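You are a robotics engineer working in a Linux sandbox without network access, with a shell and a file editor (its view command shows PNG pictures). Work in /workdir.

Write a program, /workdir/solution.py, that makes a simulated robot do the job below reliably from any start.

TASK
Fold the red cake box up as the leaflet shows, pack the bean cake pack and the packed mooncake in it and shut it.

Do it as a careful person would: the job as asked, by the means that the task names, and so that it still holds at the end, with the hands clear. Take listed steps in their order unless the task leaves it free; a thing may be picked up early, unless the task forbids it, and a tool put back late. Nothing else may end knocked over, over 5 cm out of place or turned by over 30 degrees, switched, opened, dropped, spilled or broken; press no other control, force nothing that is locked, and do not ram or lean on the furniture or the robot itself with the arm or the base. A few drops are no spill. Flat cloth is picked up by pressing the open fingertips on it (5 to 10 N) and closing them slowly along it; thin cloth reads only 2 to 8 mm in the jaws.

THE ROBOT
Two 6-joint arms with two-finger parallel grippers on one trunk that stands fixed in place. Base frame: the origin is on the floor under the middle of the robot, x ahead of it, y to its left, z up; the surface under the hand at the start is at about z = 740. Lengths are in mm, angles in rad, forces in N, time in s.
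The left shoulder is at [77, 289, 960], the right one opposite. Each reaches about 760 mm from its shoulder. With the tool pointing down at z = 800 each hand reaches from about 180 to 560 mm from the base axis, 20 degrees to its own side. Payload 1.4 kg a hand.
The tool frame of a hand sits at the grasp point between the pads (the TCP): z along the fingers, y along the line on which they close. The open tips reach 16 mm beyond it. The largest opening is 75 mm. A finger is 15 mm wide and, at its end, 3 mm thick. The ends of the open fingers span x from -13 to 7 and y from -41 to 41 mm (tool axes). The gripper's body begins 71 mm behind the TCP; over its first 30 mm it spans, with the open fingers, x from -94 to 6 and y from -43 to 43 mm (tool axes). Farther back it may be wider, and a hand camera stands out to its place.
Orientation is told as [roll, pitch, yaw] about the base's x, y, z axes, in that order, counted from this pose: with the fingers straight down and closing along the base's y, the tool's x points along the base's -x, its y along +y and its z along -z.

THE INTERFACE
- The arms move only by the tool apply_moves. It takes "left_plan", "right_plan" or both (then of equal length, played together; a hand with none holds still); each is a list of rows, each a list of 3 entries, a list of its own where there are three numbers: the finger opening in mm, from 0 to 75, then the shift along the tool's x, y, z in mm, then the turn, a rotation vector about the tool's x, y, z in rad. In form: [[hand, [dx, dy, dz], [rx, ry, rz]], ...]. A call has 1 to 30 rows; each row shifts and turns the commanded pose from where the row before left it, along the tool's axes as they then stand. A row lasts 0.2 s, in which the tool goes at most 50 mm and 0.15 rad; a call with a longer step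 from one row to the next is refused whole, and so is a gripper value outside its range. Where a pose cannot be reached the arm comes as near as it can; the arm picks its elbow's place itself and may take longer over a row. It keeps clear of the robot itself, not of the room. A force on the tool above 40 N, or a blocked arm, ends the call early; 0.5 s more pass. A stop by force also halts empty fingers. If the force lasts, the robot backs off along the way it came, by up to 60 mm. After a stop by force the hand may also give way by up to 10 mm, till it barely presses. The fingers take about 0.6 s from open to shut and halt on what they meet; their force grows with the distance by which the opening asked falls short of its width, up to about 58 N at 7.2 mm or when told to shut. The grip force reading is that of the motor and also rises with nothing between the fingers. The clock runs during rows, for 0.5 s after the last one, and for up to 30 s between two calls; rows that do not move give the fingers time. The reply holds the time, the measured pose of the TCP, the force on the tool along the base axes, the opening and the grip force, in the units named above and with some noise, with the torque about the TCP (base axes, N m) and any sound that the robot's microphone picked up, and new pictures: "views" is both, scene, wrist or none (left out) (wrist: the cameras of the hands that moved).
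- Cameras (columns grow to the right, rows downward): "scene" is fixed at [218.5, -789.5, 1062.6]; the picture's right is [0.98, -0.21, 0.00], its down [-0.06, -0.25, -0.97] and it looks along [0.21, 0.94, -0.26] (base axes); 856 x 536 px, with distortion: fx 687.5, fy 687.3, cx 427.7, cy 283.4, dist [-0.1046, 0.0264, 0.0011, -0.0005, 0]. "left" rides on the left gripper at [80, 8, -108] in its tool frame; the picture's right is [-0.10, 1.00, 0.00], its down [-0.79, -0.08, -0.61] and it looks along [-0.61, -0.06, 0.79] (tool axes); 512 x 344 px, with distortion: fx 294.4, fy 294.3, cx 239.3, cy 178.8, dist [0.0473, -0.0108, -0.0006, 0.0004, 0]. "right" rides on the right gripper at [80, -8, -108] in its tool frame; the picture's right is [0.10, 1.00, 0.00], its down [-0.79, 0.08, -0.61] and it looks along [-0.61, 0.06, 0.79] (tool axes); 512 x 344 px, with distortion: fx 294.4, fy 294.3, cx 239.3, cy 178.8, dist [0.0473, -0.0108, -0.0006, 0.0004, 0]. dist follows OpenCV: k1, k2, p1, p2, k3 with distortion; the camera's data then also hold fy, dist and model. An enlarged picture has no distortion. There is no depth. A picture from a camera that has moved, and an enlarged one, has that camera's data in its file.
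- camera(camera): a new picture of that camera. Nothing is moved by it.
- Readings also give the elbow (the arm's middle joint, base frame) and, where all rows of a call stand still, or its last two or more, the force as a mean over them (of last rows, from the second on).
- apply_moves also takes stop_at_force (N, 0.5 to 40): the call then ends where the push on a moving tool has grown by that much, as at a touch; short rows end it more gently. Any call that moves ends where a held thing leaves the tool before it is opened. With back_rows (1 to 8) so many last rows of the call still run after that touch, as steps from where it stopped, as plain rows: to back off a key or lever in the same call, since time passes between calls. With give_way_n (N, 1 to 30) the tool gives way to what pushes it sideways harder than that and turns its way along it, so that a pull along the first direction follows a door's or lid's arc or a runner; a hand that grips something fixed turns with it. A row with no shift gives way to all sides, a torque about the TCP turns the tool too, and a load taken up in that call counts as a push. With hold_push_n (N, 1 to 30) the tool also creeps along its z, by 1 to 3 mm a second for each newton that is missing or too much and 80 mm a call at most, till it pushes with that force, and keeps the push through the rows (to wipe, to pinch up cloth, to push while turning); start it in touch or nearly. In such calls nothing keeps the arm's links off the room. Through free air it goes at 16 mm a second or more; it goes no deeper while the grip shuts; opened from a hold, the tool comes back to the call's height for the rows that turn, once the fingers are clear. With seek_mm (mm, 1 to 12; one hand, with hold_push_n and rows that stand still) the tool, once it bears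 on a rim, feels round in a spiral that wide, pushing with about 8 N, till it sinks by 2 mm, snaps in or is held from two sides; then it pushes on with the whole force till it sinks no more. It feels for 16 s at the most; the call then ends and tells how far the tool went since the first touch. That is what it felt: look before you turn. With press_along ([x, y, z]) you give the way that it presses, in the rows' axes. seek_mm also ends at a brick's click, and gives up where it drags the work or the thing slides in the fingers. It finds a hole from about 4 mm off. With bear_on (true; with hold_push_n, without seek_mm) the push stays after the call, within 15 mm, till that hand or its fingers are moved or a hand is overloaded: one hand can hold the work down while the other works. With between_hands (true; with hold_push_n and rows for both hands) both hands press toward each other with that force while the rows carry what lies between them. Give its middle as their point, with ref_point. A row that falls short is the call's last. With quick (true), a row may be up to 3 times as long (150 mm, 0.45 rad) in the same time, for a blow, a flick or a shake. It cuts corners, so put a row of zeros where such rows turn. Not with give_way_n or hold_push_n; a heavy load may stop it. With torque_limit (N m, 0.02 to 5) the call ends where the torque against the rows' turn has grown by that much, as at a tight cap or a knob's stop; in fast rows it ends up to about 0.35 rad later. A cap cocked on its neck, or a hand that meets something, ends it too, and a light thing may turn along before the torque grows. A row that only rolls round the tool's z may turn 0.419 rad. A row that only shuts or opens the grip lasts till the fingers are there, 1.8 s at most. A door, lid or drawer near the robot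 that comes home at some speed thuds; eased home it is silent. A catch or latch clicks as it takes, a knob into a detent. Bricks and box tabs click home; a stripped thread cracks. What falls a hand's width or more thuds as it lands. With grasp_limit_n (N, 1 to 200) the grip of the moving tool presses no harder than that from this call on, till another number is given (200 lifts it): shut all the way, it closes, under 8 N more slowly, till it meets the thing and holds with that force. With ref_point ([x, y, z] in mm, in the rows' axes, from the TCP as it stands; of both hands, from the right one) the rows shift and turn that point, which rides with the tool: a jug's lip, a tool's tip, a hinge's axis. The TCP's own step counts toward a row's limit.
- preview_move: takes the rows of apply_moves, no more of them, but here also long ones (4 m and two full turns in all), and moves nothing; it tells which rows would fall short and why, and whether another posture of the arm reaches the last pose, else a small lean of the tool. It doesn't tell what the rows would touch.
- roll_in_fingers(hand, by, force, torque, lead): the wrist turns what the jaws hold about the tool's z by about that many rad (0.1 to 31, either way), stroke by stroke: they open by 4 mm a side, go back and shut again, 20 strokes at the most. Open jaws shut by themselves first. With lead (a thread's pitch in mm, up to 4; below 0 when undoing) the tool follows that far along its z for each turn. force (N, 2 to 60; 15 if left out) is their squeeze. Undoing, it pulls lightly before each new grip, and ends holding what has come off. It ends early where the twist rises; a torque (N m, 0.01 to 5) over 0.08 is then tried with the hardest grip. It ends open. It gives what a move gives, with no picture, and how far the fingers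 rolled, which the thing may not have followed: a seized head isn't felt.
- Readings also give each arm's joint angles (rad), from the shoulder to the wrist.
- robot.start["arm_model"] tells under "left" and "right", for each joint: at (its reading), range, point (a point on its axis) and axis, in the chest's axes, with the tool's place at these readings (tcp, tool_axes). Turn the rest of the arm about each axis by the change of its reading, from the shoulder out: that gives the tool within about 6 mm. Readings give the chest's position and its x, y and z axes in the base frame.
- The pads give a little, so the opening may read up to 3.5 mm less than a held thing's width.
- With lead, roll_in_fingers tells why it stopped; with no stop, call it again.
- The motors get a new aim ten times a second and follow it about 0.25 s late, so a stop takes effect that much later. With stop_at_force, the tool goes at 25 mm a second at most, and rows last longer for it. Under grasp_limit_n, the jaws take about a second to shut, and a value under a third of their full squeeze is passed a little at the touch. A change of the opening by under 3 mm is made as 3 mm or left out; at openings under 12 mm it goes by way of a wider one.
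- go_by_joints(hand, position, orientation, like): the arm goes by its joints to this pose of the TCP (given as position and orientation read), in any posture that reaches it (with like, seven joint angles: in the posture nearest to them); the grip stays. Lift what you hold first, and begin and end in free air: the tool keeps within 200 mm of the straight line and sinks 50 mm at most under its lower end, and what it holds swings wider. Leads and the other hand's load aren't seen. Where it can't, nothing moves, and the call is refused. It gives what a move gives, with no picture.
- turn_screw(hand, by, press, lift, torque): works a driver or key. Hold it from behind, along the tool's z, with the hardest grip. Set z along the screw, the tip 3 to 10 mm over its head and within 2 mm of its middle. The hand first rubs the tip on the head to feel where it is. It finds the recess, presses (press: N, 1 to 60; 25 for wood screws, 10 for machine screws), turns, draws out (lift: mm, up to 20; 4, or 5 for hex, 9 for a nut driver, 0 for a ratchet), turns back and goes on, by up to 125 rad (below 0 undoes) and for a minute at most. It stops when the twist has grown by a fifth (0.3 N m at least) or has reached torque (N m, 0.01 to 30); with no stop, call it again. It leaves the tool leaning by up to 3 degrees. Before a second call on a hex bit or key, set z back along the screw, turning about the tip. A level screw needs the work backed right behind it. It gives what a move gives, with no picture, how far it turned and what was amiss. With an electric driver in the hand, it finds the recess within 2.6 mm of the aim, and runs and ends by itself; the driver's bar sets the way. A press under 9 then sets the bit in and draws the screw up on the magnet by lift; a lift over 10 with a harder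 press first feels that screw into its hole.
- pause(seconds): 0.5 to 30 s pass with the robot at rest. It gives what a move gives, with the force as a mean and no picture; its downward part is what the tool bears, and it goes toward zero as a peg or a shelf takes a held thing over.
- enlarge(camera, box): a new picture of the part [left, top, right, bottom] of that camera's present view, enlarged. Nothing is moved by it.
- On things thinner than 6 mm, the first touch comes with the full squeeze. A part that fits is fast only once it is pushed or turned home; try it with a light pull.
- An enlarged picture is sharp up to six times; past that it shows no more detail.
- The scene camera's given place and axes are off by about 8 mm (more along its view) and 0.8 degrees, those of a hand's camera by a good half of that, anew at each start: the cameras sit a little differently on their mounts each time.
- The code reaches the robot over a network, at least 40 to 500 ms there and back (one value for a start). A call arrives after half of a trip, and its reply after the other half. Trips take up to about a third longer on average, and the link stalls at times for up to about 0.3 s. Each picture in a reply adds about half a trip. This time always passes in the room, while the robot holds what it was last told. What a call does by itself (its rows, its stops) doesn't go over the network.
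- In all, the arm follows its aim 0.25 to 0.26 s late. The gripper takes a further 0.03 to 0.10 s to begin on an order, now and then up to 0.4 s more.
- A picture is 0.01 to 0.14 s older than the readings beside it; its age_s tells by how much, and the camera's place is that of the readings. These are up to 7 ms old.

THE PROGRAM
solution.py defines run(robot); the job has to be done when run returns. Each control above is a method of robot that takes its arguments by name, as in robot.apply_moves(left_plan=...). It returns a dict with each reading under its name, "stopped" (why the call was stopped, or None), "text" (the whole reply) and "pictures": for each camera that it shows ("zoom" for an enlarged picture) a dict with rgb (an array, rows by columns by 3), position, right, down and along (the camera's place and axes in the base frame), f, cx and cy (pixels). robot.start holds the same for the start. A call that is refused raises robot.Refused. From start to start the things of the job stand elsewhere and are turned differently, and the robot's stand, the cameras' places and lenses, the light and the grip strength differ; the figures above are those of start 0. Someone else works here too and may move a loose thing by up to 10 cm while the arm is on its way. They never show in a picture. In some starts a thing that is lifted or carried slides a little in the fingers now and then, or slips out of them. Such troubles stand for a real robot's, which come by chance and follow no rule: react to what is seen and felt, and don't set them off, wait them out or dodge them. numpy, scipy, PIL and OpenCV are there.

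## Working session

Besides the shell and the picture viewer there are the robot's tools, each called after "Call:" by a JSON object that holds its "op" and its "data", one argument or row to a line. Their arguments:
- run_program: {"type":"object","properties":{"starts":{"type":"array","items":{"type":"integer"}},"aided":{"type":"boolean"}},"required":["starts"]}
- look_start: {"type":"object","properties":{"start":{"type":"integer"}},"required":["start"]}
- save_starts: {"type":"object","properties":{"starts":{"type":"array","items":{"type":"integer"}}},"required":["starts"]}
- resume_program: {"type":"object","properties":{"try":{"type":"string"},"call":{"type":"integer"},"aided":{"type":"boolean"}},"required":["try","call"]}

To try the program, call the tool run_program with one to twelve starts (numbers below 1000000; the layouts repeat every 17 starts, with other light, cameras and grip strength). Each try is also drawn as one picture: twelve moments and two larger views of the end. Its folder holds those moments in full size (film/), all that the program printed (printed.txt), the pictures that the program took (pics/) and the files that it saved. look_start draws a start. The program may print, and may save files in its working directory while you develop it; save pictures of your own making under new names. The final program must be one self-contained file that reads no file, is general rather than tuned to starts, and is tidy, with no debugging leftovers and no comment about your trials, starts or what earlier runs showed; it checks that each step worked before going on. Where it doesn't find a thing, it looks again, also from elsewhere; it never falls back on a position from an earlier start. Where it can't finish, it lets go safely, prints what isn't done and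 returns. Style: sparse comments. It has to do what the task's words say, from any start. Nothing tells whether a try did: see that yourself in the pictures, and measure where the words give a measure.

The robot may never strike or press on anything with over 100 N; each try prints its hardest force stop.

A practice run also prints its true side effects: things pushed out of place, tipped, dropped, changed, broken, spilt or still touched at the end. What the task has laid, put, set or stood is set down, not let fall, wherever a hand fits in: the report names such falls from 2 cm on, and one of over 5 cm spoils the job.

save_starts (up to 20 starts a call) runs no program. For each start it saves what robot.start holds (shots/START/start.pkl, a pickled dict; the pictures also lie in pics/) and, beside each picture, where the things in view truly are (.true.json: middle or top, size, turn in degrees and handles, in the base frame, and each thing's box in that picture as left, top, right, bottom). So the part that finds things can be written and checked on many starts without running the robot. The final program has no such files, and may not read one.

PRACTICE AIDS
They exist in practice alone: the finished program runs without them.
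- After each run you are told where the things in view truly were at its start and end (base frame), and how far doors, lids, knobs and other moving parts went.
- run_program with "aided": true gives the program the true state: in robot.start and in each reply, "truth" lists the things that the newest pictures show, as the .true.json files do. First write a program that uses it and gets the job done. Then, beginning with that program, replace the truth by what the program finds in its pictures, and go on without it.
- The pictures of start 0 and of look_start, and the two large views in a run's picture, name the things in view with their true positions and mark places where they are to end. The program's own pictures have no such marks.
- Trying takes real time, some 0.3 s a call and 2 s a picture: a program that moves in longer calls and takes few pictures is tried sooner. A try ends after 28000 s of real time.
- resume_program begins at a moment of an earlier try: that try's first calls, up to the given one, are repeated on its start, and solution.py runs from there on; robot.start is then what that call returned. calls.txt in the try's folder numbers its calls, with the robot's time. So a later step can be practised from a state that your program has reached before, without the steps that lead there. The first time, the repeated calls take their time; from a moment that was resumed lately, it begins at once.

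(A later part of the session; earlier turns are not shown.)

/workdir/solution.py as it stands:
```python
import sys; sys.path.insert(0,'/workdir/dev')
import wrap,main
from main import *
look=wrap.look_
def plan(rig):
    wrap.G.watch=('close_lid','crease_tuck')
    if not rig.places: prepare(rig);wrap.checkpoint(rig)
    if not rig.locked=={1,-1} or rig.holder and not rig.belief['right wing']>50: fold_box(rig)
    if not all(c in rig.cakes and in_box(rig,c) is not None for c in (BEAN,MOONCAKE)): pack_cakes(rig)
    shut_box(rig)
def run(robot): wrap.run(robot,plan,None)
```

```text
truly, parts that move: red cake box back wall turns from 90 (shut) to 0 (open) degrees: -0 at the start, -0 to 151.4 on the way, 91.1 at the end; red cake box left back ear turns from 90 (shut) to 0 (open) degrees: 0 at the start, -36.6 to 172 on the way, 89.6 at the end; red cake box right front ear turns from 90 (shut) to 0 (open) degrees: -0 at the start, -39 to 172 on the way, 89.5 at the end; red cake box right back ear turns from 90 (shut) to 0 (open) degrees: 0 at the start, -36.6 to 172 on the way, 89.6 at the end; red cake box left outer wall turns from 90 (shut) to 0 (open) degrees: 0 at the start, -0.1 to 90.4 on the way, 89.6 at the end; red cake box right inner wall turns from 90 (shut) to 0 (open) degrees: 0 at the start, 0 to 114.7 on the way, 85.8 at the end; red cake box right outer wall turns from 90 (shut) to 0 (open) degrees: 0 at the start, 0 to 90.4 on the way, 89.6 at the end; red cake box front wall turns from 90 (shut) to 0 (open) degrees: 0 at the start, 0 to 150.2 on the way, 89.2 at the end
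setting the packed mooncake aside: the packed mooncake is out of sight
moving the blank: left hand out of reach, approached as far as the arm can: row 2 (row 2: the arm would meet the robot's body; short by 4.0 mm and 0.017 rad)
calls 505 t 951.9 real 1756

start 117: the program ran to its end; ended at 998 s after 461 calls; force stops 0; side effects: none; picture: runs/118_start117/film.png
truly, at the start (base frame, mm): red cake box middle [321.0, 102.0, 741.0], turned -92.0 degrees; bean cake pack middle [218.0, -178.0, 750.0], turned -93.0 degrees; red cake box inside top [325.0, 102.0, 743.0], turned -92.0 degrees; packed mooncake middle [496.0, -256.0, 751.0], turned 56.0 degrees; yellow t-shirt middle [427.0, -606.0, 766.0], its own corners (two of the hem, then the upper outer ends) [[445.0, -614.0, 741.0], [411.0, -556.0, 741.0], [389.0, -519.0, 745.0], [493.0, -679.0, 741.0]], the middle of its top edge [426.0, -491.0, 741.0], 24% lying open; red cake box front wall middle [226.0, 105.0, 741.0], turned to 0.0 degrees (shut 90.0, open 0.0); red cake box right front ear middle [223.0, -7.0, 741.0], turned to -0.0 degrees (shut 90.0, open 0.0); red cake box right outer wall middle [317.0, -20.0, 741.0], turned to 0.0 degrees (shut 90.0, open 0.0); red cake box right wall top middle [316.0, -57.0, 741.0], turned to 0.0 degrees (shut 90.0, open 0.0); red cake box left front ear middle [230.0, 218.0, 741.0], turned to -0.0 degrees (shut 90.0, open 0.0); red cake box back wall middle [417.0, 99.0, 741.0], turned to -0.0 degrees (shut 90.0, open 0.0); red cake box right inner wall middle [315.0, -94.0, 741.0], turned to 0.0 degrees (shut 90.0, open 0.0); red cake box right back ear middle [412.0, -13.0, 741.0], turned to 0.0 degrees (shut 90.0, open 0.0); red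 cake box left outer wall middle [325.0, 225.0, 741.0], turned to 0.0 degrees (shut 90.0, open 0.0); red cake box left wall top middle [326.0, 262.0, 741.0], turned to 0.0 degrees (shut 90.0, open 0.0); red cake box left back ear middle [419.0, 212.0, 741.0], turned to 0.0 degrees (shut 90.0, open 0.0)
truly, at the end (base frame, mm): red cake box right wall top middle [398.0, -9.0, 809.0], turned to 93.5 degrees (shut 90.0, open 0.0); red cake box left wall top middle [392.0, 161.0, 809.0], turned to 93.7 degrees (shut 90.0, open 0.0); red cake box right outer wall middle [398.0, -13.0, 776.0], turned to 89.6 degrees (shut 90.0, open 0.0); red cake box left outer wall middle [392.0, 164.0, 776.0], turned to 89.6 degrees (shut 90.0, open 0.0); red cake box right lid wing middle [398.0, -1.0, 782.0], turned to 91.1 degrees (shut 90.0, open 0.0); red cake box left lid wing middle [393.0, 153.0, 782.0], turned to 90.7 degrees (shut 90.0, open 0.0); red cake box right inner wall middle [398.0, -5.0, 776.0], turned to 85.9 degrees (shut 90.0, open 0.0); red cake box left inner wall middle [392.0, 157.0, 776.0], turned to 85.7 degrees (shut 90.0, open 0.0); red cake box lid middle [395.0, 76.0, 807.0], turned to 91.1 degrees (shut 90.0, open 0.0); red cake box front wall middle [333.0, 74.0, 775.0], turned to 89.2 degrees (shut 90.0, open 0.0); red cake box tuck flap middle [336.0, 74.0, 774.0], turned to 88.5 degrees (shut 90.0, open 0.0); red cake box back wall middle [456.0, 78.0, 776.0], turned to 91.1 degrees (shut 90.0, open 0.0)
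truly, parts that move: red cake box front wall turns from 90 (shut) to 0 (open) degrees: 0 at the start, 0 to 160.2 on the way, 89.2 at the end; red cake box right front ear turns from 90 (shut) to 0 (open) degrees: -0 at the start, -74.2 to 172 on the way, 89.6 at the end; red cake box right outer wall turns from 90 (shut) to 0 (open) degrees: 0 at the start, 0 to 90.5 on the way, 89.6 at the end; red cake box right wall top turns from 90 (shut) to 0 (open) degrees: 0 at the start, 0 to 98.3 on the way, 93.5 at the end; red cake box left front ear turns from 90 (shut) to 0 (open) degrees: -0 at the start, -74.2 to 172 on the way, 89.6 at the end; red cake box back wall turns from 90 (shut) to 0 (open) degrees: -0 at the start, -0 to 150.8 on the way, 91.1 at the end; red cake box right inner wall turns from 90 (shut) to 0 (open) degrees: 0 at the start, 0 to 115.3 on the way, 85.9 at the end; red cake box right back ear turns from 90 (shut) to 0 (open) degrees: 0 at the start, -35.3 to 172 on the way, 89.6 at the end
calls 461 t 997.6 real 1818

start 118: the program ran to its end; ended at 854 s after 429 calls; force stops 0; side effects: none; picture: runs/118_start118/film.png
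truly, at the start (base frame, mm): red cake box middle [313.0, 169.0, 741.0], turned -83.0 degrees; bean cake pack middle [511.0, -170.0, 750.0], turned 4.0 degrees; red cake box inside top [317.0, 170.0, 743.0], turned -83.0 degrees; packed mooncake middle [360.0, -186.0, 751.0], turned -173.0 degrees; red cake box back wall middle [408.0, 181.0, 741.0], turned to -0.0 degrees (shut 90.0, open 0.0); red cake box right back ear middle [421.0, 69.0, 741.0], turned to 0.0 degrees (shut 90.0, open 0.0); red cake box left back ear middle [393.0, 292.0, 741.0], turned to 0.0 degrees (shut 90.0, open 0.0); red cake box right outer wall middle [328.0, 48.0, 741.0], turned to 0.0 degrees (shut 90.0, open 0.0); red cake box left outer wall middle [299.0, 291.0, 741.0], turned to 0.0 degrees (shut 90.0, open 0.0); red cake box lid middle [502.0, 192.0, 741.0], turned to -0.0 degrees (shut 90.0, open 0.0); red cake box front wall middle [219.0, 158.0, 741.0], turned to 0.0 degrees (shut 90.0, open 0.0); red cake box right wall top middle [333.0, 11.0, 741.0], turned to 0.0 degrees (shut 90.0, open 0.0); yellow t-shirt middle [477.0, -456.0, 766.0], its own corners (two of the hem, then the upper outer ends) [[495.0, -464.0, 741.0], [461.0, -406.0, 741.0], [439.0, -369.0, 745.0], [543.0, -529.0, 741.0]], the middle of its top edge [476.0, -341.0, 741.0], 24% lying open; red cake box left wall top middle [294.0, 328.0, 741.0], turned to 0.0 degrees (shut 90.0, open 0.0); red cake box right lid wing middle [515.0, 91.0, 741.0], turned to 0.0 degrees (shut 90.0, open 0.0); red cake box left lid wing middle [490.0, 294.0, 741.0], turned to 0.0 degrees (shut 90.0, open 0.0)
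truly, at the end (base frame, mm): red cake box middle [416.0, 80.0, 741.0], turned -84.0 degrees; bean cake pack middle [474.0, -264.0, 750.0], turned 3.0 degrees; red cake box inside top [420.0, 80.0, 743.0], turned -84.0 degrees; packed mooncake middle [384.0, -333.0, 751.0], turned -178.0 degrees; red cake box left lid wing middle [469.0, 188.0, 870.0], turned to 2.5 degrees (shut 90.0, open 0.0); red cake box left wall top middle [408.0, 164.0, 809.0], turned to 93.7 degrees (shut 90.0, open 0.0); yellow t-shirt middle [477.0, -456.0, 766.0], its own corners (two of the hem, then the upper outer ends) [[495.0, -464.0, 741.0], [461.0, -406.0, 741.0], [439.0, -369.0, 745.0], [543.0, -529.0, 741.0]], the middle of its top edge [476.0, -341.0, 741.0], 24% lying open; red cake box left outer wall middle [408.0, 168.0, 776.0], turned to 89.6 degrees (shut 90.0, open 0.0); red cake box tuck flap middle [483.0, 86.0, 960.0], turned to 0.0 degrees (shut 90.0, open 0.0); red cake box lid middle [480.0, 86.0, 869.0], turned to -1.2 degrees (shut 90.0, open 0.0); red cake box right lid wing middle [490.0, -16.0, 870.0], turned to 0.4 degrees (shut 90.0, open 0.0); red cake box right wall top middle [425.0, -5.0, 810.0], turned to 87.5 degrees (shut 90.0, open 0.0); red cake box right front ear middle [391.0, -8.0, 774.0], turned to 89.6 degrees (shut 90.0, open 0.0); red cake box right outer wall middle [425.0, -9.0, 776.0], turned to 89.6 degrees (shut 90.0, open 0.0); red cake box right inner wall middle [424.0, -1.0, 776.0], turned to 91.8 degrees (shut 90.0, open 0.0); red cake box front wall middle [355.0, 73.0, 775.0], turned to 90.1 degrees (shut 90.0, open 0.0)
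truly, parts that move: red cake box back wall turns from 90 (shut) to 0 (open) degrees: -0 at the start, -0 to 151.5 on the way, 89.4 at the end; red cake box right back ear turns from 90 (shut) to 0 (open) degrees: 0 at the start, -37.4 to 172 on the way, 89.5 at the end; red cake box left back ear turns from 90 (shut) to 0 (open) degrees: 0 at the start, -37.4 to 172 on the way, 89.5 at the end; red cake box right outer wall turns from 90 (shut) to 0 (open) degrees: 0 at the start, 0 to 90.4 on the way, 89.6 at the end; red cake box left outer wall turns from 90 (shut) to 0 (open) degrees: 0 at the start, -0.1 to 90.4 on the way, 89.6 at the end; red cake box lid turns from 90 (shut) to 0 (open) degrees: -0 at the start, -5.9 to 6.9 on the way, -1.2 at the end; red cake box front wall turns from 90 (shut) to 0 (open) degrees: 0 at the start, 0 to 151.7 on the way, 90.1 at the end; red cake box right wall top turns from 90 (shut) to 0 (open) degrees: 0 at the start, 0 to 98.2 on the way, 87.5 at the end
bending the back wall: stopped in row 10 (right hand): the arm was blocked; the commanded pose is now the measured one
TROUBLE setting the bean cake pack aside ['pack_cakes', 'pack', 'ensure', 'packed', 'set_aside', 'ensure']
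calls 429 t 853.8 real 1552

start 127: the program ran to its end; ended at 970 s after 482 calls; force stops 0; side effects: none; picture: runs/118_start127/film.png
truly, at the start (base frame, mm): red cake box middle [222.0, 234.0, 741.0], turned -84.0 degrees; bean cake pack middle [267.0, -43.0, 750.0], turned -3.0 degrees; red cake box inside top [226.0, 235.0, 743.0], turned -84.0 degrees; packed mooncake middle [356.0, 37.0, 751.0], turned 10.0 degrees; red cake box right inner wall middle [243.0, 39.0, 741.0], turned to 0.0 degrees (shut 90.0, open 0.0); red cake box right wall top middle [239.0, 75.0, 741.0], turned to 0.0 degrees (shut 90.0, open 0.0); red cake box left back ear middle [304.0, 356.0, 741.0], turned to 0.0 degrees (shut 90.0, open 0.0); red cake box right outer wall middle [235.0, 112.0, 741.0], turned to 0.0 degrees (shut 90.0, open 0.0); red cake box left inner wall middle [201.0, 430.0, 741.0], turned to 0.0 degrees (shut 90.0, open 0.0); red cake box left wall top middle [205.0, 393.0, 741.0], turned to 0.0 degrees (shut 90.0, open 0.0); red cake box right back ear middle [327.0, 132.0, 741.0], turned to 0.0 degrees (shut 90.0, open 0.0); red cake box left lid wing middle [400.0, 356.0, 741.0], turned to 0.0 degrees (shut 90.0, open 0.0); red cake box left outer wall middle [209.0, 356.0, 741.0], turned to 0.0 degrees (shut 90.0, open 0.0); red cake box back wall middle [317.0, 244.0, 741.0], turned to -0.0 degrees (shut 90.0, open 0.0); red cake box right lid wing middle [422.0, 152.0, 741.0], turned to 0.0 degrees (shut 90.0, open 0.0); red cake box lid middle [410.0, 254.0, 741.0], turned to -0.0 degrees (shut 90.0, open 0.0)
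truly, at the end (base frame, mm): red cake box right wall top middle [406.0, -19.0, 809.0], turned to 90.8 degrees (shut 90.0, open 0.0); red cake box left wall top middle [409.0, 151.0, 809.0], turned to 92.9 degrees (shut 90.0, open 0.0); red cake box right outer wall middle [406.0, -23.0, 776.0], turned to 89.6 degrees (shut 90.0, open 0.0); red cake box right lid wing middle [407.0, -11.0, 782.0], turned to 91.2 degrees (shut 90.0, open 0.0); red cake box right inner wall middle [406.0, -16.0, 776.0], turned to 88.6 degrees (shut 90.0, open 0.0); red cake box left outer wall middle [409.0, 154.0, 776.0], turned to 89.6 degrees (shut 90.0, open 0.0); red cake box left lid wing middle [409.0, 143.0, 782.0], turned to 90.1 degrees (shut 90.0, open 0.0); red cake box left inner wall middle [409.0, 147.0, 776.0], turned to 86.5 degrees (shut 90.0, open 0.0); red cake box lid middle [407.0, 66.0, 807.0], turned to 91.1 degrees (shut 90.0, open 0.0); red cake box front wall middle [345.0, 67.0, 775.0], turned to 89.2 degrees (shut 90.0, open 0.0); red cake box tuck flap middle [348.0, 67.0, 774.0], turned to 88.5 degrees (shut 90.0, open 0.0); red cake box back wall middle [468.0, 65.0, 776.0], turned to 91.1 degrees (shut 90.0, open 0.0); yellow t-shirt middle [377.0, -406.0, 766.0], its own corners (two of the hem, then the upper outer ends) [[395.0, -414.0, 741.0], [361.0, -356.0, 741.0], [339.0, -319.0, 745.0], [443.0, -479.0, 741.0]], the middle of its top edge [376.0, -291.0, 741.0], 24% lying open; box leaflet middle [708.0, 240.0, 873.0], turned -89.0 degrees
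truly, parts that move: red cake box right inner wall turns from 90 (shut) to 0 (open) degrees: 0 at the start, 0 to 116.5 on the way, 88.6 at the end; red cake box right wall top turns from 90 (shut) to 0 (open) degrees: 0 at the start, 0 to 98.2 on the way, 90.8 at the end; red cake box left back ear turns from 90 (shut) to 0 (open) degrees: 0 at the start, -34.4 to 172 on the way, 89.5 at the end; red cake box right outer wall turns from 90 (shut) to 0 (open) degrees: 0 at the start, 0 to 90.5 on the way, 89.6 at the end; red cake box left inner wall turns from 90 (shut) to 0 (open) degrees: 0 at the start, -0.2 to 119.8 on the way, 86.5 at the end; red cake box left wall top turns from 90 (shut) to 0 (open) degrees: 0 at the start, 0 to 98.3 on the way, 92.9 at the end; red cake box right back ear turns from 90 (shut) to 0 (open) degrees: 0 at the start, -34.4 to 172 on the way, 89.5 at the end; red cake box left lid wing turns from 90 (shut) to 0 (open) degrees: 0 at the start, -32.9 to 172 on the way, 90.1 at the end
packing the packed mooncake: the packed mooncake is out of sight
calls 482 t 969.4 real 1723

start 144: the program ran to its end; ended at 1115 s after 491 calls; force stops 0; side effects: none; picture: runs/118_start144/film.png
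truly, at the start (base frame, mm): red cake box middle [222.0, 234.0, 741.0], turned -84.0 degrees; bean cake pack middle [267.0, -43.0, 750.0], turned -3.0 degrees; red cake box inside top [226.0, 235.0, 743.0], turned -84.0 degrees; packed mooncake middle [356.0, 37.0, 751.0], turned 10.0 degrees; red cake box right inner wall middle [243.0, 39.0, 741.0], turned to 0.0 degrees (shut 90.0, open 0.0); red cake box right wall top middle [239.0, 75.0, 741.0], turned to 0.0 degrees (shut 90.0, open 0.0); red cake box left back ear middle [304.0, 356.0, 741.0], turned to 0.0 degrees (shut 90.0, open 0.0); red cake box right outer wall middle [235.0, 112.0, 741.0], turned to 0.0 degrees (shut 90.0, open 0.0); red cake box left lid wing middle [400.0, 356.0, 741.0], turned to 0.0 degrees (shut 90.0, open 0.0); red cake box right back ear middle [327.0, 132.0, 741.0], turned to 0.0 degrees (shut 90.0, open 0.0); red cake box left wall top middle [205.0, 393.0, 741.0], turned to 0.0 degrees (shut 90.0, open 0.0); red cake box left inner wall middle [201.0, 430.0, 741.0], turned to 0.0 degrees (shut 90.0, open 0.0); red cake box left outer wall middle [209.0, 356.0, 741.0], turned to 0.0 degrees (shut 90.0, open 0.0); red cake box back wall middle [317.0, 244.0, 741.0], turned to -0.0 degrees (shut 90.0, open 0.0); red cake box lid middle [410.0, 254.0, 741.0], turned to -0.0 degrees (shut 90.0, open 0.0); red cake box right lid wing middle [422.0, 152.0, 741.0], turned to 0.0 degrees (shut 90.0, open 0.0)
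truly, at the end (base frame, mm): red cake box middle [409.0, 74.0, 741.0], turned -88.0 degrees; red cake box left wall top middle [406.0, 159.0, 809.0], turned to 93.7 degrees (shut 90.0, open 0.0); red cake box right wall top middle [413.0, -11.0, 809.0], turned to 93.5 degrees (shut 90.0, open 0.0); red cake box left outer wall middle [406.0, 162.0, 776.0], turned to 89.6 degrees (shut 90.0, open 0.0); red cake box right outer wall middle [413.0, -15.0, 776.0], turned to 89.6 degrees (shut 90.0, open 0.0); red cake box left lid wing middle [407.0, 150.0, 782.0], turned to 91.0 degrees (shut 90.0, open 0.0); red cake box right lid wing middle [413.0, -2.0, 782.0], turned to 91.9 degrees (shut 90.0, open 0.0); red cake box left inner wall middle [406.0, 155.0, 776.0], turned to 85.7 degrees (shut 90.0, open 0.0); red cake box right inner wall middle [413.0, -7.0, 776.0], turned to 85.9 degrees (shut 90.0, open 0.0); red cake box lid middle [410.0, 74.0, 807.0], turned to 91.1 degrees (shut 90.0, open 0.0); red cake box front wall middle [347.0, 71.0, 775.0], turned to 89.2 degrees (shut 90.0, open 0.0); red cake box tuck flap middle [350.0, 71.0, 774.0], turned to 88.6 degrees (shut 90.0, open 0.0); red cake box back wall middle [470.0, 77.0, 776.0], turned to 91.1 degrees (shut 90.0, open 0.0); yellow t-shirt middle [377.0, -406.0, 766.0], its own corners (two of the hem, then the upper outer ends) [[395.0, -414.0, 741.0], [361.0, -356.0, 741.0], [339.0, -319.0, 745.0], [443.0, -479.0, 741.0]], the middle of its top edge [376.0, -291.0, 741.0], 24% lying open; box leaflet middle [716.0, 240.0, 873.0], turned -90.0 degrees
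truly, parts that move: red cake box right inner wall turns from 90 (shut) to 0 (open) degrees: 0 at the start, 0 to 116.8 on the way, 85.9 at the end; red cake box right wall top turns from 90 (shut) to 0 (open) degrees: 0 at the start, -0.1 to 98.6 on the way, 93.5 at the end; red cake box left back ear turns from 90 (shut) to 0 (open) degrees: 0 at the start, -38.7 to 172 on the way, 89.6 at the end; red cake box right outer wall turns from 90 (shut) to 0 (open) degrees: 0 at the start, 0 to 90.5 on the way, 89.6 at the end; red cake box left lid wing turns from 90 (shut) to 0 (open) degrees: 0 at the start, -35.3 to 172 on the way, 91 at the end; red cake box right back ear turns from 90 (shut) to 0 (open) degrees: 0 at the start, -38.7 to 172 on the way, 89.5 at the end; red cake box left wall top turns from 90 (shut) to 0 (open) degrees: 0 at the start, 0 to 98.1 on the way, 93.7 at the end; red cake box left inner wall turns from 90 (shut) to 0 (open) degrees: 0 at the start, -0.1 to 109.9 on the way, 85.7 at the end
packing the packed mooncake: the packed mooncake is out of sight
calls 491 t 1113.7 real 1997

start 119: the program ran to its end; ended at 938 s after 448 calls; force stops 0; side effects: none; picture: runs/118_start119/film.png
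truly, at the start (base frame, mm): red cake box middle [356.0, 134.0, 741.0], turned -89.0 degrees; bean cake pack middle [359.0, -225.0, 750.0], turned 109.0 degrees; red cake box inside top [360.0, 134.0, 743.0], turned -89.0 degrees; packed mooncake middle [267.0, -178.0, 751.0], turned 124.0 degrees; red cake box right inner wall middle [360.0, -63.0, 741.0], turned to 0.0 degrees (shut 90.0, open 0.0); red cake box front wall middle [261.0, 132.0, 741.0], turned to 0.0 degrees (shut 90.0, open 0.0); red cake box right wall top middle [360.0, -26.0, 741.0], turned to 0.0 degrees (shut 90.0, open 0.0); red cake box right front ear middle [264.0, 19.0, 741.0], turned to -0.0 degrees (shut 90.0, open 0.0); red cake box right outer wall middle [359.0, 11.0, 741.0], turned to 0.0 degrees (shut 90.0, open 0.0); red cake box left front ear middle [260.0, 244.0, 741.0], turned to -0.0 degrees (shut 90.0, open 0.0); red cake box right back ear middle [453.0, 23.0, 741.0], turned to 0.0 degrees (shut 90.0, open 0.0); red cake box left outer wall middle [354.0, 256.0, 741.0], turned to 0.0 degrees (shut 90.0, open 0.0); red cake box back wall middle [452.0, 136.0, 741.0], turned to -0.0 degrees (shut 90.0, open 0.0); red cake box left wall top middle [353.0, 294.0, 741.0], turned to 0.0 degrees (shut 90.0, open 0.0); red cake box left back ear middle [448.0, 248.0, 741.0], turned to 0.0 degrees (shut 90.0, open 0.0); red cake box right lid wing middle [548.0, 35.0, 741.0], turned to 0.0 degrees (shut 90.0, open 0.0)
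truly, at the end (base frame, mm): red cake box middle [409.0, 64.0, 741.0], turned -90.0 degrees; red cake box right wall top middle [409.0, -21.0, 810.0], turned to 89.3 degrees (shut 90.0, open 0.0); red cake box left wall top middle [409.0, 149.0, 809.0], turned to 93.6 degrees (shut 90.0, open 0.0); red cake box right outer wall middle [409.0, -24.0, 776.0], turned to 89.6 degrees (shut 90.0, open 0.0); red cake box left outer wall middle [409.0, 153.0, 776.0], turned to 89.6 degrees (shut 90.0, open 0.0); red cake box right lid wing middle [409.0, -13.0, 782.0], turned to 90.1 degrees (shut 90.0, open 0.0); red cake box left lid wing middle [410.0, 141.0, 782.0], turned to 89.6 degrees (shut 90.0, open 0.0); red cake box right inner wall middle [409.0, -17.0, 776.0], turned to 90.1 degrees (shut 90.0, open 0.0); red cake box left inner wall middle [409.0, 146.0, 776.0], turned to 85.8 degrees (shut 90.0, open 0.0); red cake box lid middle [409.0, 64.0, 807.0], turned to 91.1 degrees (shut 90.0, open 0.0); red cake box front wall middle [347.0, 64.0, 775.0], turned to 89.2 degrees (shut 90.0, open 0.0); red cake box tuck flap middle [350.0, 64.0, 774.0], turned to 88.5 degrees (shut 90.0, open 0.0); red cake box back wall middle [470.0, 64.0, 776.0], turned to 91.1 degrees (shut 90.0, open 0.0)
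truly, parts that move: red cake box right inner wall turns from 90 (shut) to 0 (open) degrees: 0 at the start, 0 to 118.9 on the way, 90.1 at the end; red cake box front wall turns from 90 (shut) to 0 (open) degrees: 0 at the start, 0 to 160.3 on the way, 89.2 at the end; red cake box right wall top turns from 90 (shut) to 0 (open) degrees: 0 at the start, 0 to 98.2 on the way, 89.3 at the end; red cake box right front ear turns from 90 (shut) to 0 (open) degrees: -0 at the start, -74.5 to 172 on the way, 89.5 at the end; red cake box right outer wall turns from 90 (shut) to 0 (open) degrees: 0 at the start, 0 to 90.4 on the way, 89.6 at the end; red cake box left front ear turns from 90 (shut) to 0 (open) degrees: -0 at the start, -74.5 to 170.8 on the way, 89.5 at the end; red cake box right back ear turns from 90 (shut) to 0 (open) degrees: 0 at the start, -37.1 to 172 on the way, 89.6 at the end; red cake box left outer wall turns from 90 (shut) to 0 (open) degrees: 0 at the start, 0 to 90.4 on the way, 89.6 at the end
calls 448 t 937.7 real 1749

start 121: the program ran to its end; ended at 559 s after 251 calls; force stops 0; side effects: none; picture: runs/118_start121/film.png
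truly, at the start (base frame, mm): red cake box middle [383.0, 148.0, 741.0], turned -70.0 degrees; bean cake pack middle [421.0, -172.0, 750.0], turned -59.0 degrees; red cake box inside top [387.0, 149.0, 743.0], turned -70.0 degrees; packed mooncake middle [596.0, -11.0, 751.0], turned 10.0 degrees; red cake box front wall middle [294.0, 115.0, 741.0], turned to 0.0 degrees (shut 90.0, open 0.0); red cake box right front ear middle [333.0, 10.0, 741.0], turned to -0.0 degrees (shut 90.0, open 0.0); red cake box left front ear middle [256.0, 221.0, 741.0], turned to -0.0 degrees (shut 90.0, open 0.0); red cake box right inner wall middle [451.0, -37.0, 741.0], turned to 0.0 degrees (shut 90.0, open 0.0); red cake box left outer wall middle [341.0, 263.0, 741.0], turned to 0.0 degrees (shut 90.0, open 0.0); red cake box right wall top middle [438.0, -2.0, 741.0], turned to 0.0 degrees (shut 90.0, open 0.0); red cake box right outer wall middle [425.0, 33.0, 741.0], turned to 0.0 degrees (shut 90.0, open 0.0); red cake box left wall top middle [328.0, 298.0, 741.0], turned to 0.0 degrees (shut 90.0, open 0.0); red cake box back wall middle [473.0, 181.0, 741.0], turned to -0.0 degrees (shut 90.0, open 0.0); red cake box left inner wall middle [315.0, 332.0, 741.0], turned to 0.0 degrees (shut 90.0, open 0.0); red cake box left back ear middle [433.0, 286.0, 741.0], turned to 0.0 degrees (shut 90.0, open 0.0); red cake box right back ear middle [510.0, 75.0, 741.0], turned to 0.0 degrees (shut 90.0, open 0.0)
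truly, at the end (base frame, mm): red cake box middle [419.0, 137.0, 741.0], turned -93.0 degrees; bean cake pack middle [345.0, -255.0, 750.0], turned 0.0 degrees; red cake box inside top [423.0, 137.0, 743.0], turned -93.0 degrees; red cake box left lid wing middle [482.0, 234.0, 870.0], turned to 24.9 degrees (shut 90.0, open 0.0); red cake box right lid wing middle [481.0, 31.0, 870.0], turned to 0.0 degrees (shut 90.0, open 0.0); red cake box left front ear middle [340.0, 254.0, 764.0], turned to 0.0 degrees (shut 90.0, open 0.0); red cake box right front ear middle [327.0, 30.0, 764.0], turned to 1.1 degrees (shut 90.0, open 0.0); red cake box left inner wall middle [430.0, 333.0, 742.0], turned to -0.0 degrees (shut 90.0, open 0.0); red cake box left wall top middle [428.0, 297.0, 742.0], turned to 0.2 degrees (shut 90.0, open 0.0); red cake box right inner wall middle [408.0, -59.0, 742.0], turned to -0.0 degrees (shut 90.0, open 0.0); red cake box right wall top middle [410.0, -23.0, 742.0], turned to 0.8 degrees (shut 90.0, open 0.0); red cake box tuck flap middle [491.0, 133.0, 959.0], turned to 0.0 degrees (shut 90.0, open 0.0); red cake box left outer wall middle [426.0, 259.0, 742.0], turned to 0.0 degrees (shut 90.0, open 0.0); red cake box right outer wall middle [412.0, 15.0, 742.0], turned to 0.0 degrees (shut 90.0, open 0.0); red cake box left back ear middle [497.0, 244.0, 774.0], turned to -17.1 degrees (shut 90.0, open 0.0); red cake box right back ear middle [484.0, 22.0, 774.0], turned to -17.1 degrees (shut 90.0, open 0.0)
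truly, parts that move: red cake box front wall turns from 90 (shut) to 0 (open) degrees: 0 at the start, 0 to 105.8 on the way, 42.6 at the end; red cake box right front ear turns from 90 (shut) to 0 (open) degrees: -0 at the start, -0 to 1.1 on the way, 1.1 at the end; red cake box left front ear turns from 90 (shut) to 0 (open) degrees: -0 at the start, -0 to -0 on the way, 0 at the end; red cake box right inner wall turns from 90 (shut) to 0 (open) degrees: 0 at the start, 0 to 0 on the way, -0 at the end; red cake box left outer wall turns from 90 (shut) to 0 (open) degrees: 0 at the start, -0.1 to 0 on the way, 0 at the end; red cake box right wall top turns from 90 (shut) to 0 (open) degrees: 0 at the start, 0 to 0.8 on the way, 0.8 at the end; red cake box right outer wall turns from 90 (shut) to 0 (open) degrees: 0 at the start, 0 to 2.1 on the way, 0 at the end; red cake box left wall top turns from 90 (shut) to 0 (open) degrees: 0 at the start, 0 to 0.2 on the way, 0.2 at the end
TROUBLE holding the box ['fold_box', 'ensure', '<lambda>', 'build_side', 'ensure', '<lambda>', 'held', 'hold', 'carry_box', 'ensure', 'attempt', 'hold_box']
calls 251 t 558.6 real 783

start 123: the program ran to its end; ended at 1072 s after 516 calls; force stops 0; side effects: none; picture: runs/118_start123/film.png
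truly, at the start (base frame, mm): red cake box middle [336.0, 132.0, 741.0], turned -71.0 degrees; bean cake pack middle [290.0, -262.0, 750.0], turned 28.0 degrees; red cake box inside top [339.0, 133.0, 743.0], turned -71.0 degrees; packed mooncake middle [319.0, -171.0, 751.0], turned 93.0 degrees; red cake box front wall middle [246.0, 101.0, 741.0], turned to 0.0 degrees (shut 90.0, open 0.0); red cake box right outer wall middle [375.0, 16.0, 741.0], turned to 0.0 degrees (shut 90.0, open 0.0); red cake box back wall middle [426.0, 163.0, 741.0], turned to -0.0 degrees (shut 90.0, open 0.0); red cake box right front ear middle [283.0, -5.0, 741.0], turned to -0.0 degrees (shut 90.0, open 0.0); red cake box right inner wall middle [400.0, -54.0, 741.0], turned to 0.0 degrees (shut 90.0, open 0.0); red cake box left outer wall middle [296.0, 248.0, 741.0], turned to 0.0 degrees (shut 90.0, open 0.0); red cake box right wall top middle [388.0, -19.0, 741.0], turned to 0.0 degrees (shut 90.0, open 0.0); red cake box right back ear middle [461.0, 56.0, 741.0], turned to 0.0 degrees (shut 90.0, open 0.0); red cake box left front ear middle [210.0, 208.0, 741.0], turned to -0.0 degrees (shut 90.0, open 0.0); red cake box left back ear middle [388.0, 269.0, 741.0], turned to 0.0 degrees (shut 90.0, open 0.0); red cake box left wall top middle [283.0, 283.0, 741.0], turned to 0.0 degrees (shut 90.0, open 0.0); red cake box lid middle [515.0, 194.0, 741.0], turned to -0.0 degrees (shut 90.0, open 0.0)
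truly, at the end (base frame, mm): red cake box middle [412.0, 70.0, 741.0], turned -88.0 degrees; red cake box right wall top middle [415.0, -15.0, 810.0], turned to 89.6 degrees (shut 90.0, open 0.0); red cake box left wall top middle [409.0, 155.0, 809.0], turned to 93.7 degrees (shut 90.0, open 0.0); red cake box right outer wall middle [415.0, -19.0, 776.0], turned to 89.6 degrees (shut 90.0, open 0.0); red cake box right lid wing middle [415.0, -6.0, 782.0], turned to 92.1 degrees (shut 90.0, open 0.0); red cake box left outer wall middle [409.0, 158.0, 776.0], turned to 89.6 degrees (shut 90.0, open 0.0); red cake box left lid wing middle [410.0, 147.0, 782.0], turned to 90.1 degrees (shut 90.0, open 0.0); red cake box right inner wall middle [415.0, -11.0, 776.0], turned to 89.8 degrees (shut 90.0, open 0.0); red cake box left inner wall middle [409.0, 151.0, 776.0], turned to 85.7 degrees (shut 90.0, open 0.0); red cake box lid middle [412.0, 70.0, 807.0], turned to 91.1 degrees (shut 90.0, open 0.0); red cake box front wall middle [350.0, 68.0, 775.0], turned to 89.2 degrees (shut 90.0, open 0.0); red cake box tuck flap middle [353.0, 68.0, 774.0], turned to 88.6 degrees (shut 90.0, open 0.0); red cake box back wall middle [473.0, 72.0, 776.0], turned to 91.1 degrees (shut 90.0, open 0.0)
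truly, parts that move: red cake box front wall turns from 90 (shut) to 0 (open) degrees: 0 at the start, 0 to 152.8 on the way, 89.2 at the end; red cake box right outer wall turns from 90 (shut) to 0 (open) degrees: 0 at the start, 0 to 90.5 on the way, 89.6 at the end; red cake box back wall turns from 90 (shut) to 0 (open) degrees: -0 at the start, -0 to 150 on the way, 91.1 at the end; red cake box right front ear turns from 90 (shut) to 0 (open) degrees: -0 at the start, -48.3 to 172 on the way, 89.5 at the end; red cake box right inner wall turns from 90 (shut) to 0 (open) degrees: 0 at the start, 0 to 117.2 on the way, 89.8 at the end; red cake box left outer wall turns from 90 (shut) to 0 (open) degrees: 0 at the start, -0.1 to 90.3 on the way, 89.6 at the end; red cake box right wall top turns from 90 (shut) to 0 (open) degrees: 0 at the start, 0 to 98.2 on the way, 89.6 at the end; red cake box right back ear turns from 90 (shut) to 0 (open) degrees: 0 at the start, -32 to 172 on the way, 89.5 at the end
setting the bean cake pack aside: the bean cake pack is out of sight
calls 516 t 1071.6 real 1935

start 124: the program ran to its end; ended at 910 s after 452 calls; force stops 1, the hardest at 40 N; side effects: none; picture: runs/118_start124/film.png
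truly, at the start (base frame, mm): red cake box middle [271.0, 136.0, 741.0], turned -88.0 degrees; bean cake pack middle [502.0, -81.0, 750.0], turned 90.0 degrees; red cake box inside top [275.0, 136.0, 743.0], turned -88.0 degrees; packed mooncake middle [364.0, -229.0, 751.0], turned 138.0 degrees; red cake box left back ear middle [362.0, 251.0, 741.0], turned to 0.0 degrees (shut 90.0, open 0.0); red cake box back wall middle [367.0, 138.0, 741.0], turned to -0.0 degrees (shut 90.0, open 0.0); red cake box left outer wall middle [268.0, 258.0, 741.0], turned to 0.0 degrees (shut 90.0, open 0.0); red cake box left wall top middle [267.0, 295.0, 741.0], turned to 0.0 degrees (shut 90.0, open 0.0); red cake box left lid wing middle [458.0, 243.0, 741.0], turned to 0.0 degrees (shut 90.0, open 0.0); red cake box lid middle [460.0, 141.0, 741.0], turned to -0.0 degrees (shut 90.0, open 0.0); red cake box left inner wall middle [265.0, 332.0, 741.0], turned to 0.0 degrees (shut 90.0, open 0.0); red cake box right inner wall middle [277.0, -61.0, 741.0], turned to 0.0 degrees (shut 90.0, open 0.0); red cake box left front ear middle [174.0, 245.0, 741.0], turned to -0.0 degrees (shut 90.0, open 0.0); red cake box front wall middle [176.0, 133.0, 741.0], turned to 0.0 degrees (shut 90.0, open 0.0); red cake box right back ear middle [368.0, 26.0, 741.0], turned to 0.0 degrees (shut 90.0, open 0.0); red cake box right wall top middle [276.0, -24.0, 741.0], turned to 0.0 degrees (shut 90.0, open 0.0)
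truly, at the end (base frame, mm): red cake box right wall top middle [388.0, -16.0, 810.0], turned to 88.2 degrees (shut 90.0, open 0.0); red cake box left wall top middle [388.0, 155.0, 809.0], turned to 93.0 degrees (shut 90.0, open 0.0); red cake box right outer wall middle [388.0, -19.0, 776.0], turned to 89.6 degrees (shut 90.0, open 0.0); red cake box right lid wing middle [389.0, -7.0, 782.0], turned to 90.1 degrees (shut 90.0, open 0.0); red cake box left outer wall middle [388.0, 158.0, 776.0], turned to 89.6 degrees (shut 90.0, open 0.0); red cake box right inner wall middle [388.0, -12.0, 776.0], turned to 91.2 degrees (shut 90.0, open 0.0); red cake box left lid wing middle [388.0, 147.0, 782.0], turned to 89.5 degrees (shut 90.0, open 0.0); red cake box left inner wall middle [388.0, 151.0, 776.0], turned to 86.3 degrees (shut 90.0, open 0.0); red cake box lid middle [388.0, 70.0, 807.0], turned to 91.1 degrees (shut 90.0, open 0.0); red cake box front wall middle [326.0, 69.0, 775.0], turned to 89.2 degrees (shut 90.0, open 0.0); red cake box tuck flap middle [329.0, 70.0, 774.0], turned to 88.5 degrees (shut 90.0, open 0.0); red cake box back wall middle [449.0, 70.0, 776.0], turned to 91.1 degrees (shut 90.0, open 0.0); yellow t-shirt middle [427.0, -506.0, 766.0], its own corners (two of the hem, then the upper outer ends) [[445.0, -514.0, 741.0], [411.0, -456.0, 741.0], [389.0, -419.0, 745.0], [493.0, -579.0, 741.0]], the middle of its top edge [426.0, -391.0, 741.0], 24% lying open
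truly, parts that move: red cake box left back ear turns from 90 (shut) to 0 (open) degrees: 0 at the start, -31.9 to 172 on the way, 89.6 at the end; red cake box back wall turns from 90 (shut) to 0 (open) degrees: -0 at the start, -0 to 150.1 on the way, 91.1 at the end; red cake box left outer wall turns from 90 (shut) to 0 (open) degrees: 0 at the start, -0.1 to 90.4 on the way, 89.6 at the end; red cake box left wall top turns from 90 (shut) to 0 (open) degrees: 0 at the start, 0 to 98.3 on the way, 93 at the end; red cake box left lid wing turns from 90 (shut) to 0 (open) degrees: 0 at the start, -32.9 to 172 on the way, 89.5 at the end; red cake box lid turns from 90 (shut) to 0 (open) degrees: -0 at the start, -14.1 to 91.1 on the way, 91.1 at the end; red cake box left inner wall turns from 90 (shut) to 0 (open) degrees: 0 at the start, -0.2 to 119.7 on the way, 86.3 at the end; red cake box right inner wall turns from 90 (shut) to 0 (open) degrees: 0 at the start, 0 to 116.3 on the way, 91.2 at the end
moving the blank: stopped in row 4 (right hand): the force on the tool passed its limit at 40 N (the readings are from after the stop); the commanded pose is now the measured one
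calls 452 t 909.4 real 1719

start 126: the program ran to its end; ended at 838 s after 423 calls; force stops 0; side effects: none; picture: runs/118_start126/film.png
truly, at the start (base frame, mm): red cake box middle [407.0, 87.0, 741.0], turned -89.0 degrees; bean cake pack middle [609.0, -89.0, 750.0], turned -141.0 degrees; red cake box inside top [411.0, 87.0, 743.0], turned -89.0 degrees; packed mooncake middle [374.0, -236.0, 751.0], turned -12.0 degrees; red cake box left front ear middle [310.0, 197.0, 741.0], turned to -0.0 degrees (shut 90.0, open 0.0); red cake box left outer wall middle [404.0, 209.0, 741.0], turned to 0.0 degrees (shut 90.0, open 0.0); red cake box front wall middle [312.0, 85.0, 741.0], turned to 0.0 degrees (shut 90.0, open 0.0); red cake box left wall top middle [403.0, 247.0, 741.0], turned to 0.0 degrees (shut 90.0, open 0.0); red cake box left inner wall middle [402.0, 283.0, 741.0], turned to 0.0 degrees (shut 90.0, open 0.0); red cake box left back ear middle [498.0, 201.0, 741.0], turned to 0.0 degrees (shut 90.0, open 0.0); red cake box back wall middle [502.0, 89.0, 741.0], turned to -0.0 degrees (shut 90.0, open 0.0); red cake box right front ear middle [315.0, -28.0, 741.0], turned to -0.0 degrees (shut 90.0, open 0.0); red cake box right outer wall middle [409.0, -36.0, 741.0], turned to 0.0 degrees (shut 90.0, open 0.0); red cake box left lid wing middle [594.0, 193.0, 741.0], turned to 0.0 degrees (shut 90.0, open 0.0); red cake box right back ear middle [503.0, -24.0, 741.0], turned to 0.0 degrees (shut 90.0, open 0.0); red cake box right wall top middle [410.0, -73.0, 741.0], turned to 0.0 degrees (shut 90.0, open 0.0)
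truly, at the end (base frame, mm): red cake box middle [399.0, 72.0, 741.0], turned -90.0 degrees; red cake box right wall top middle [399.0, -13.0, 809.0], turned to 90.5 degrees (shut 90.0, open 0.0); red cake box left wall top middle [399.0, 157.0, 809.0], turned to 93.0 degrees (shut 90.0, open 0.0); red cake box right outer wall middle [399.0, -17.0, 776.0], turned to 89.6 degrees (shut 90.0, open 0.0); red cake box right lid wing middle [400.0, -5.0, 782.0], turned to 89.7 degrees (shut 90.0, open 0.0); red cake box left outer wall middle [399.0, 160.0, 776.0], turned to 89.6 degrees (shut 90.0, open 0.0); red cake box left lid wing middle [399.0, 149.0, 782.0], turned to 89.8 degrees (shut 90.0, open 0.0); red cake box right inner wall middle [399.0, -9.0, 776.0], turned to 88.9 degrees (shut 90.0, open 0.0); red cake box left inner wall middle [399.0, 153.0, 776.0], turned to 86.4 degrees (shut 90.0, open 0.0); red cake box lid middle [399.0, 72.0, 807.0], turned to 91.1 degrees (shut 90.0, open 0.0); red cake box front wall middle [337.0, 72.0, 775.0], turned to 89.2 degrees (shut 90.0, open 0.0); red cake box tuck flap middle [340.0, 72.0, 774.0], turned to 88.5 degrees (shut 90.0, open 0.0); red cake box back wall middle [460.0, 72.0, 776.0], turned to 91.1 degrees (shut 90.0, open 0.0)
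truly, parts that move: red cake box left front ear turns from 90 (shut) to 0 (open) degrees: -0 at the start, -34 to 172 on the way, 89.5 at the end; red cake box left outer wall turns from 90 (shut) to 0 (open) degrees: 0 at the start, -0.2 to 90.4 on the way, 89.6 at the end; red cake box front wall turns from 90 (shut) to 0 (open) degrees: 0 at the start, 0 to 148.9 on the way, 89.2 at the end; red cake box left wall top turns from 90 (shut) to 0 (open) degrees: 0 at the start, 0 to 98.4 on the way, 93 at the end; red cake box left inner wall turns from 90 (shut) to 0 (open) degrees: 0 at the start, -0.1 to 106.1 on the way, 86.4 at the end; red cake box left back ear turns from 90 (shut) to 0 (open) degrees: 0 at the start, -32.9 to 172 on the way, 89.5 at the end; red cake box back wall turns from 90 (shut) to 0 (open) degrees: -0 at the start, -0 to 150.3 on the way, 91.1 at the end; red cake box right front ear turns from 90 (shut) to 0 (open) degrees: -0 at the start, -34 to 172 on the way, 89.5 at the end
calls 423 t 837.5 real 1579
```

```bash
cd /workdir && cp dev/solution_113.py solution.py; grep -n "bean\|pack " runs/118_start118/log.txt | cut -c1-160 | head -50; cat dev/lg.sh; sh dev/lg.sh 118_start121 | awk '$1>95' | cut -c1-200
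```

```text
2:11 prepare bean ['0.57', '0.57', '0.97', '0.97', '0.95', '0.96'] [ 478. -170.    4.] box[ 153. -358.   -2.] d[-33.   0.] 0 
3:11 prepare pack ['0.89', '0.87', '0.87', '0.87', '0.87', '0.87', '0.87', '0.86', '0.60'] [ 329. -181.    6.] box[   3. -353.   -0.] d[-31.   5.] -1 
4:13 set_aside>handy>locate bean ['0.96', '0.96'] [ 478. -173.    3.] box[ 151. -361.   -3.] d[-33.  -3.] -1 
5:17 set_aside>take>astray bean ['0.89', '0.89'] [ 472. -177.    2.] box[ 145. -364.   -4.] d[-39.  -7.] -2 
6:19 set_aside>take>astray bean ['0.83', '0.83'] [ 471. -177.    2.] box[ 144. -364.   -4.] d[-40.  -7.] -2 
7:31 set_aside>handy>locate bean ['0.95', '0.95'] [ 434. -260.    2.] box[  99. -443.   -4.] d[-41.  -6.] 0 
8:34 set_aside>handy>locate pack ['0.90', '0.90'] [ 327. -184.    6.] box[   1. -356.   -0.] d[-33.   2.] -1 
9:38 set_aside>take>astray pack ['0.94', '0.94'] [ 325. -187.    7.] box[  -1. -359.    1.] d[-35.  -1.] 0 
10:40 set_aside>take>astray pack ['0.95', '0.94'] [ 324. -187.    6.] box[  -3. -359.   -0.] d[-36.  -1.] -1 
11:52 set_aside>handy>locate pack ['0.86', '0.86'] [ 342. -335.    1.] box[  -0. -508.   -5.] d[-42.  -2.] -1 
69:339 set_aside>handy>locate bean ['0.98', '0.98'] [ 438. -265.    0.] box[  24. -339.   -3.] d[-36. -11.] -2 
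70:343 set_aside>take>astray bean ['0.98', '0.98'] [ 440. -262.    0.] box[  25. -336.   -3.] d[-35.  -8.] -2 
71:345 set_aside>take>astray bean ['0.95', '0.94'] [ 440. -263.    0.] box[  25. -337.   -3.] d[-35.  -9.] -2 
72:357 set_aside>handy>locate bean ['0.98', '0.98'] [ 438. -272.    0.] box[  22. -346.   -3.] d[-36. -11.] -3 
73:361 set_aside>take>astray bean ['0.98', '0.98'] [ 439. -269.    0.] box[  24. -343.   -3.] d[-35.  -8.] -3 
74:363 set_aside>take>astray bean ['0.94', '0.94'] [ 439. -270.    0.] box[  23. -344.   -3.] d[-35.  -9.] -3 
75:375 set_aside>handy>locate bean ['0.99', '0.99'] [ 439. -276.   -1.] box[  23. -350.   -4.] d[-34. -12.] -3 
76:379 set_aside>take>astray bean ['0.99', '0.46', '0.99'] [ 440. -273.    0.] box[  24. -347.   -3.] d[-33.  -9.] -2 
77:381 set_aside>take>astray bean ['0.93', '0.93'] [ 437. -274.    0.] box[  22. -347.   -3.] d[-36. -10.] -2 
78:393 set_aside>handy>locate bean ['0.98', '0.98'] [ 435. -275.   -1.] box[  20. -349.   -4.] d[-36. -11.] -4 
79:397 set_aside>take>astray bean ['0.98', '0.97'] [ 436. -273.    0.] box[  21. -347.   -3.] d[-35.  -9.] -3 
80:399 set_aside>take>astray bean ['0.92', '0.92'] [ 434. -273.    1.] box[  19. -346.   -2.] d[-37.  -9.] -2 
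81:411 set_aside>handy>locate bean ['0.99', '0.99'] [ 438. -276.    0.] box[  22. -349.   -3.] d[-36. -12.] -3 
82:415 set_aside>take>astray bean ['0.99', '0.98'] [ 441. -274.    0.] box[  26. -348.   -3.] d[-33. -10.] -3 
83:417 set_aside>take>astray bean ['0.94', '0.94'] [ 438. -272.    1.] box[  23. -346.   -2.] d[-36.  -8.] -2 
84:429 set_aside>handy>locate bean ['0.98', '0.98'] [ 438. -276.    0.] box[  22. -350.   -3.] d[-36. -12.] -3 
# compact log of a run: sh dev/lg.sh RUN[_startN] [width]
cat /workdir/runs/$1*/log.txt | grep -v 'calibrate>glance' | sed 's/ [lr][fb]e:\(89\|90\)[^ ]*//g; s/ [lr]\(out\|top\|inn\):\(87\|89\|90\|92\)[^ ]*//g; s/ \(front\|back\):\(89\|90\)?\? / /g;s/ \(front\|back\):\(89\|90\)?\? / /g; s/set_aside>//; s/handy>//; s/>look//; s/prepare>//; s/ 0s$//' | cut -c1-${2:-200}
127 bend_wing>lift_edge>glance l  57/82 [339 135   2] d[10 -0  0]
135 bend_wing lr  556/572 [340 134   2] d[11 -1  0] lwin:17? 1s
137 bend_back>glance l  92/102 [340 134   2] d[11 -1  0] lwin:17
146 bend_back lr  504/539 [348 132  -9] d[12 -1  0] back:21? lwin:25? 3s
152 drag_blank>shove lr  476/513 [421 136  -3] d[10  0  0] back:18? lwin:25? 1s
162 bend_front lr  381/433 [426 123 -10] d[10  1 -0] front:23 back:14? lwin:25? 3s
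167 drag_blank>shove lr  371/407 [424 136  -1] d[10 -1 -1] front:23 back:16? lwin:25
180 raise_front lr  374/607 [458 138 -19] d[10  1 -0] front:81(55) back:17 lfe:-33~3(0) lwin:25? rfe:-26~3(1) 23s
185 drag_blank>shove lr  340/652 [446 134  -7] d[10 -1 -0] front:81(55) back:17? lfe:-33~3(0) lwin:25? rfe:-26~2(1) 22s
190 drag_blank>shove lr  347/607 [431 136  -4] d[9 0 0] front:80~9(55) back:17? lfe:-33~12(0) lwin:25? rfe:-28~8(1) 26s
202 raise_front lr  341/623 [432 135  -4] d[ 9 -1  0] front:81~5(52) back:17? lfe:-25~14(0) lwin:25 rfe:-37~3(1) 18s
205 raise_front lr  422/662 [433 135  -4] d[10 -1  0] back:17? lfe:-39~5(0) lwin:25 rfe:-42(1) 2s
224 raise_back lr  308/584 [434 134  -5] d[ 9 -1 -1] back:87? lid:3? lfe:-39~5(0) lbe:-18? lwin:28(25) rfe:-41(1) rbe:-18 24s
233 hold_box>let_go lr  311/611 [431 135  -4] d[10 -1  0] front:90~4? back:86? lid:3? lfe:-39~5(0) lbe:-18 lwin:27(25) rfe:-41(1) rbe:-18? 5s
242 hold_box>let_go lr  309/597 [430 136  -4] d[10 -1  0] front:90~3? back:86? lid:3? lfe:-39~5(0) lbe:-18 lwin:27 rfe:-54~3(1) rbe:-18? 7s
251 hold_box>let_go lr  303/578 [427 137  -3] d[ 8  0 -0] front:90~3? back:85? lid:3? lfe:-39~5(0) lbe:-18 lwin:27(25) rfe:-55~2(1) rbe:-18? 4s
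```

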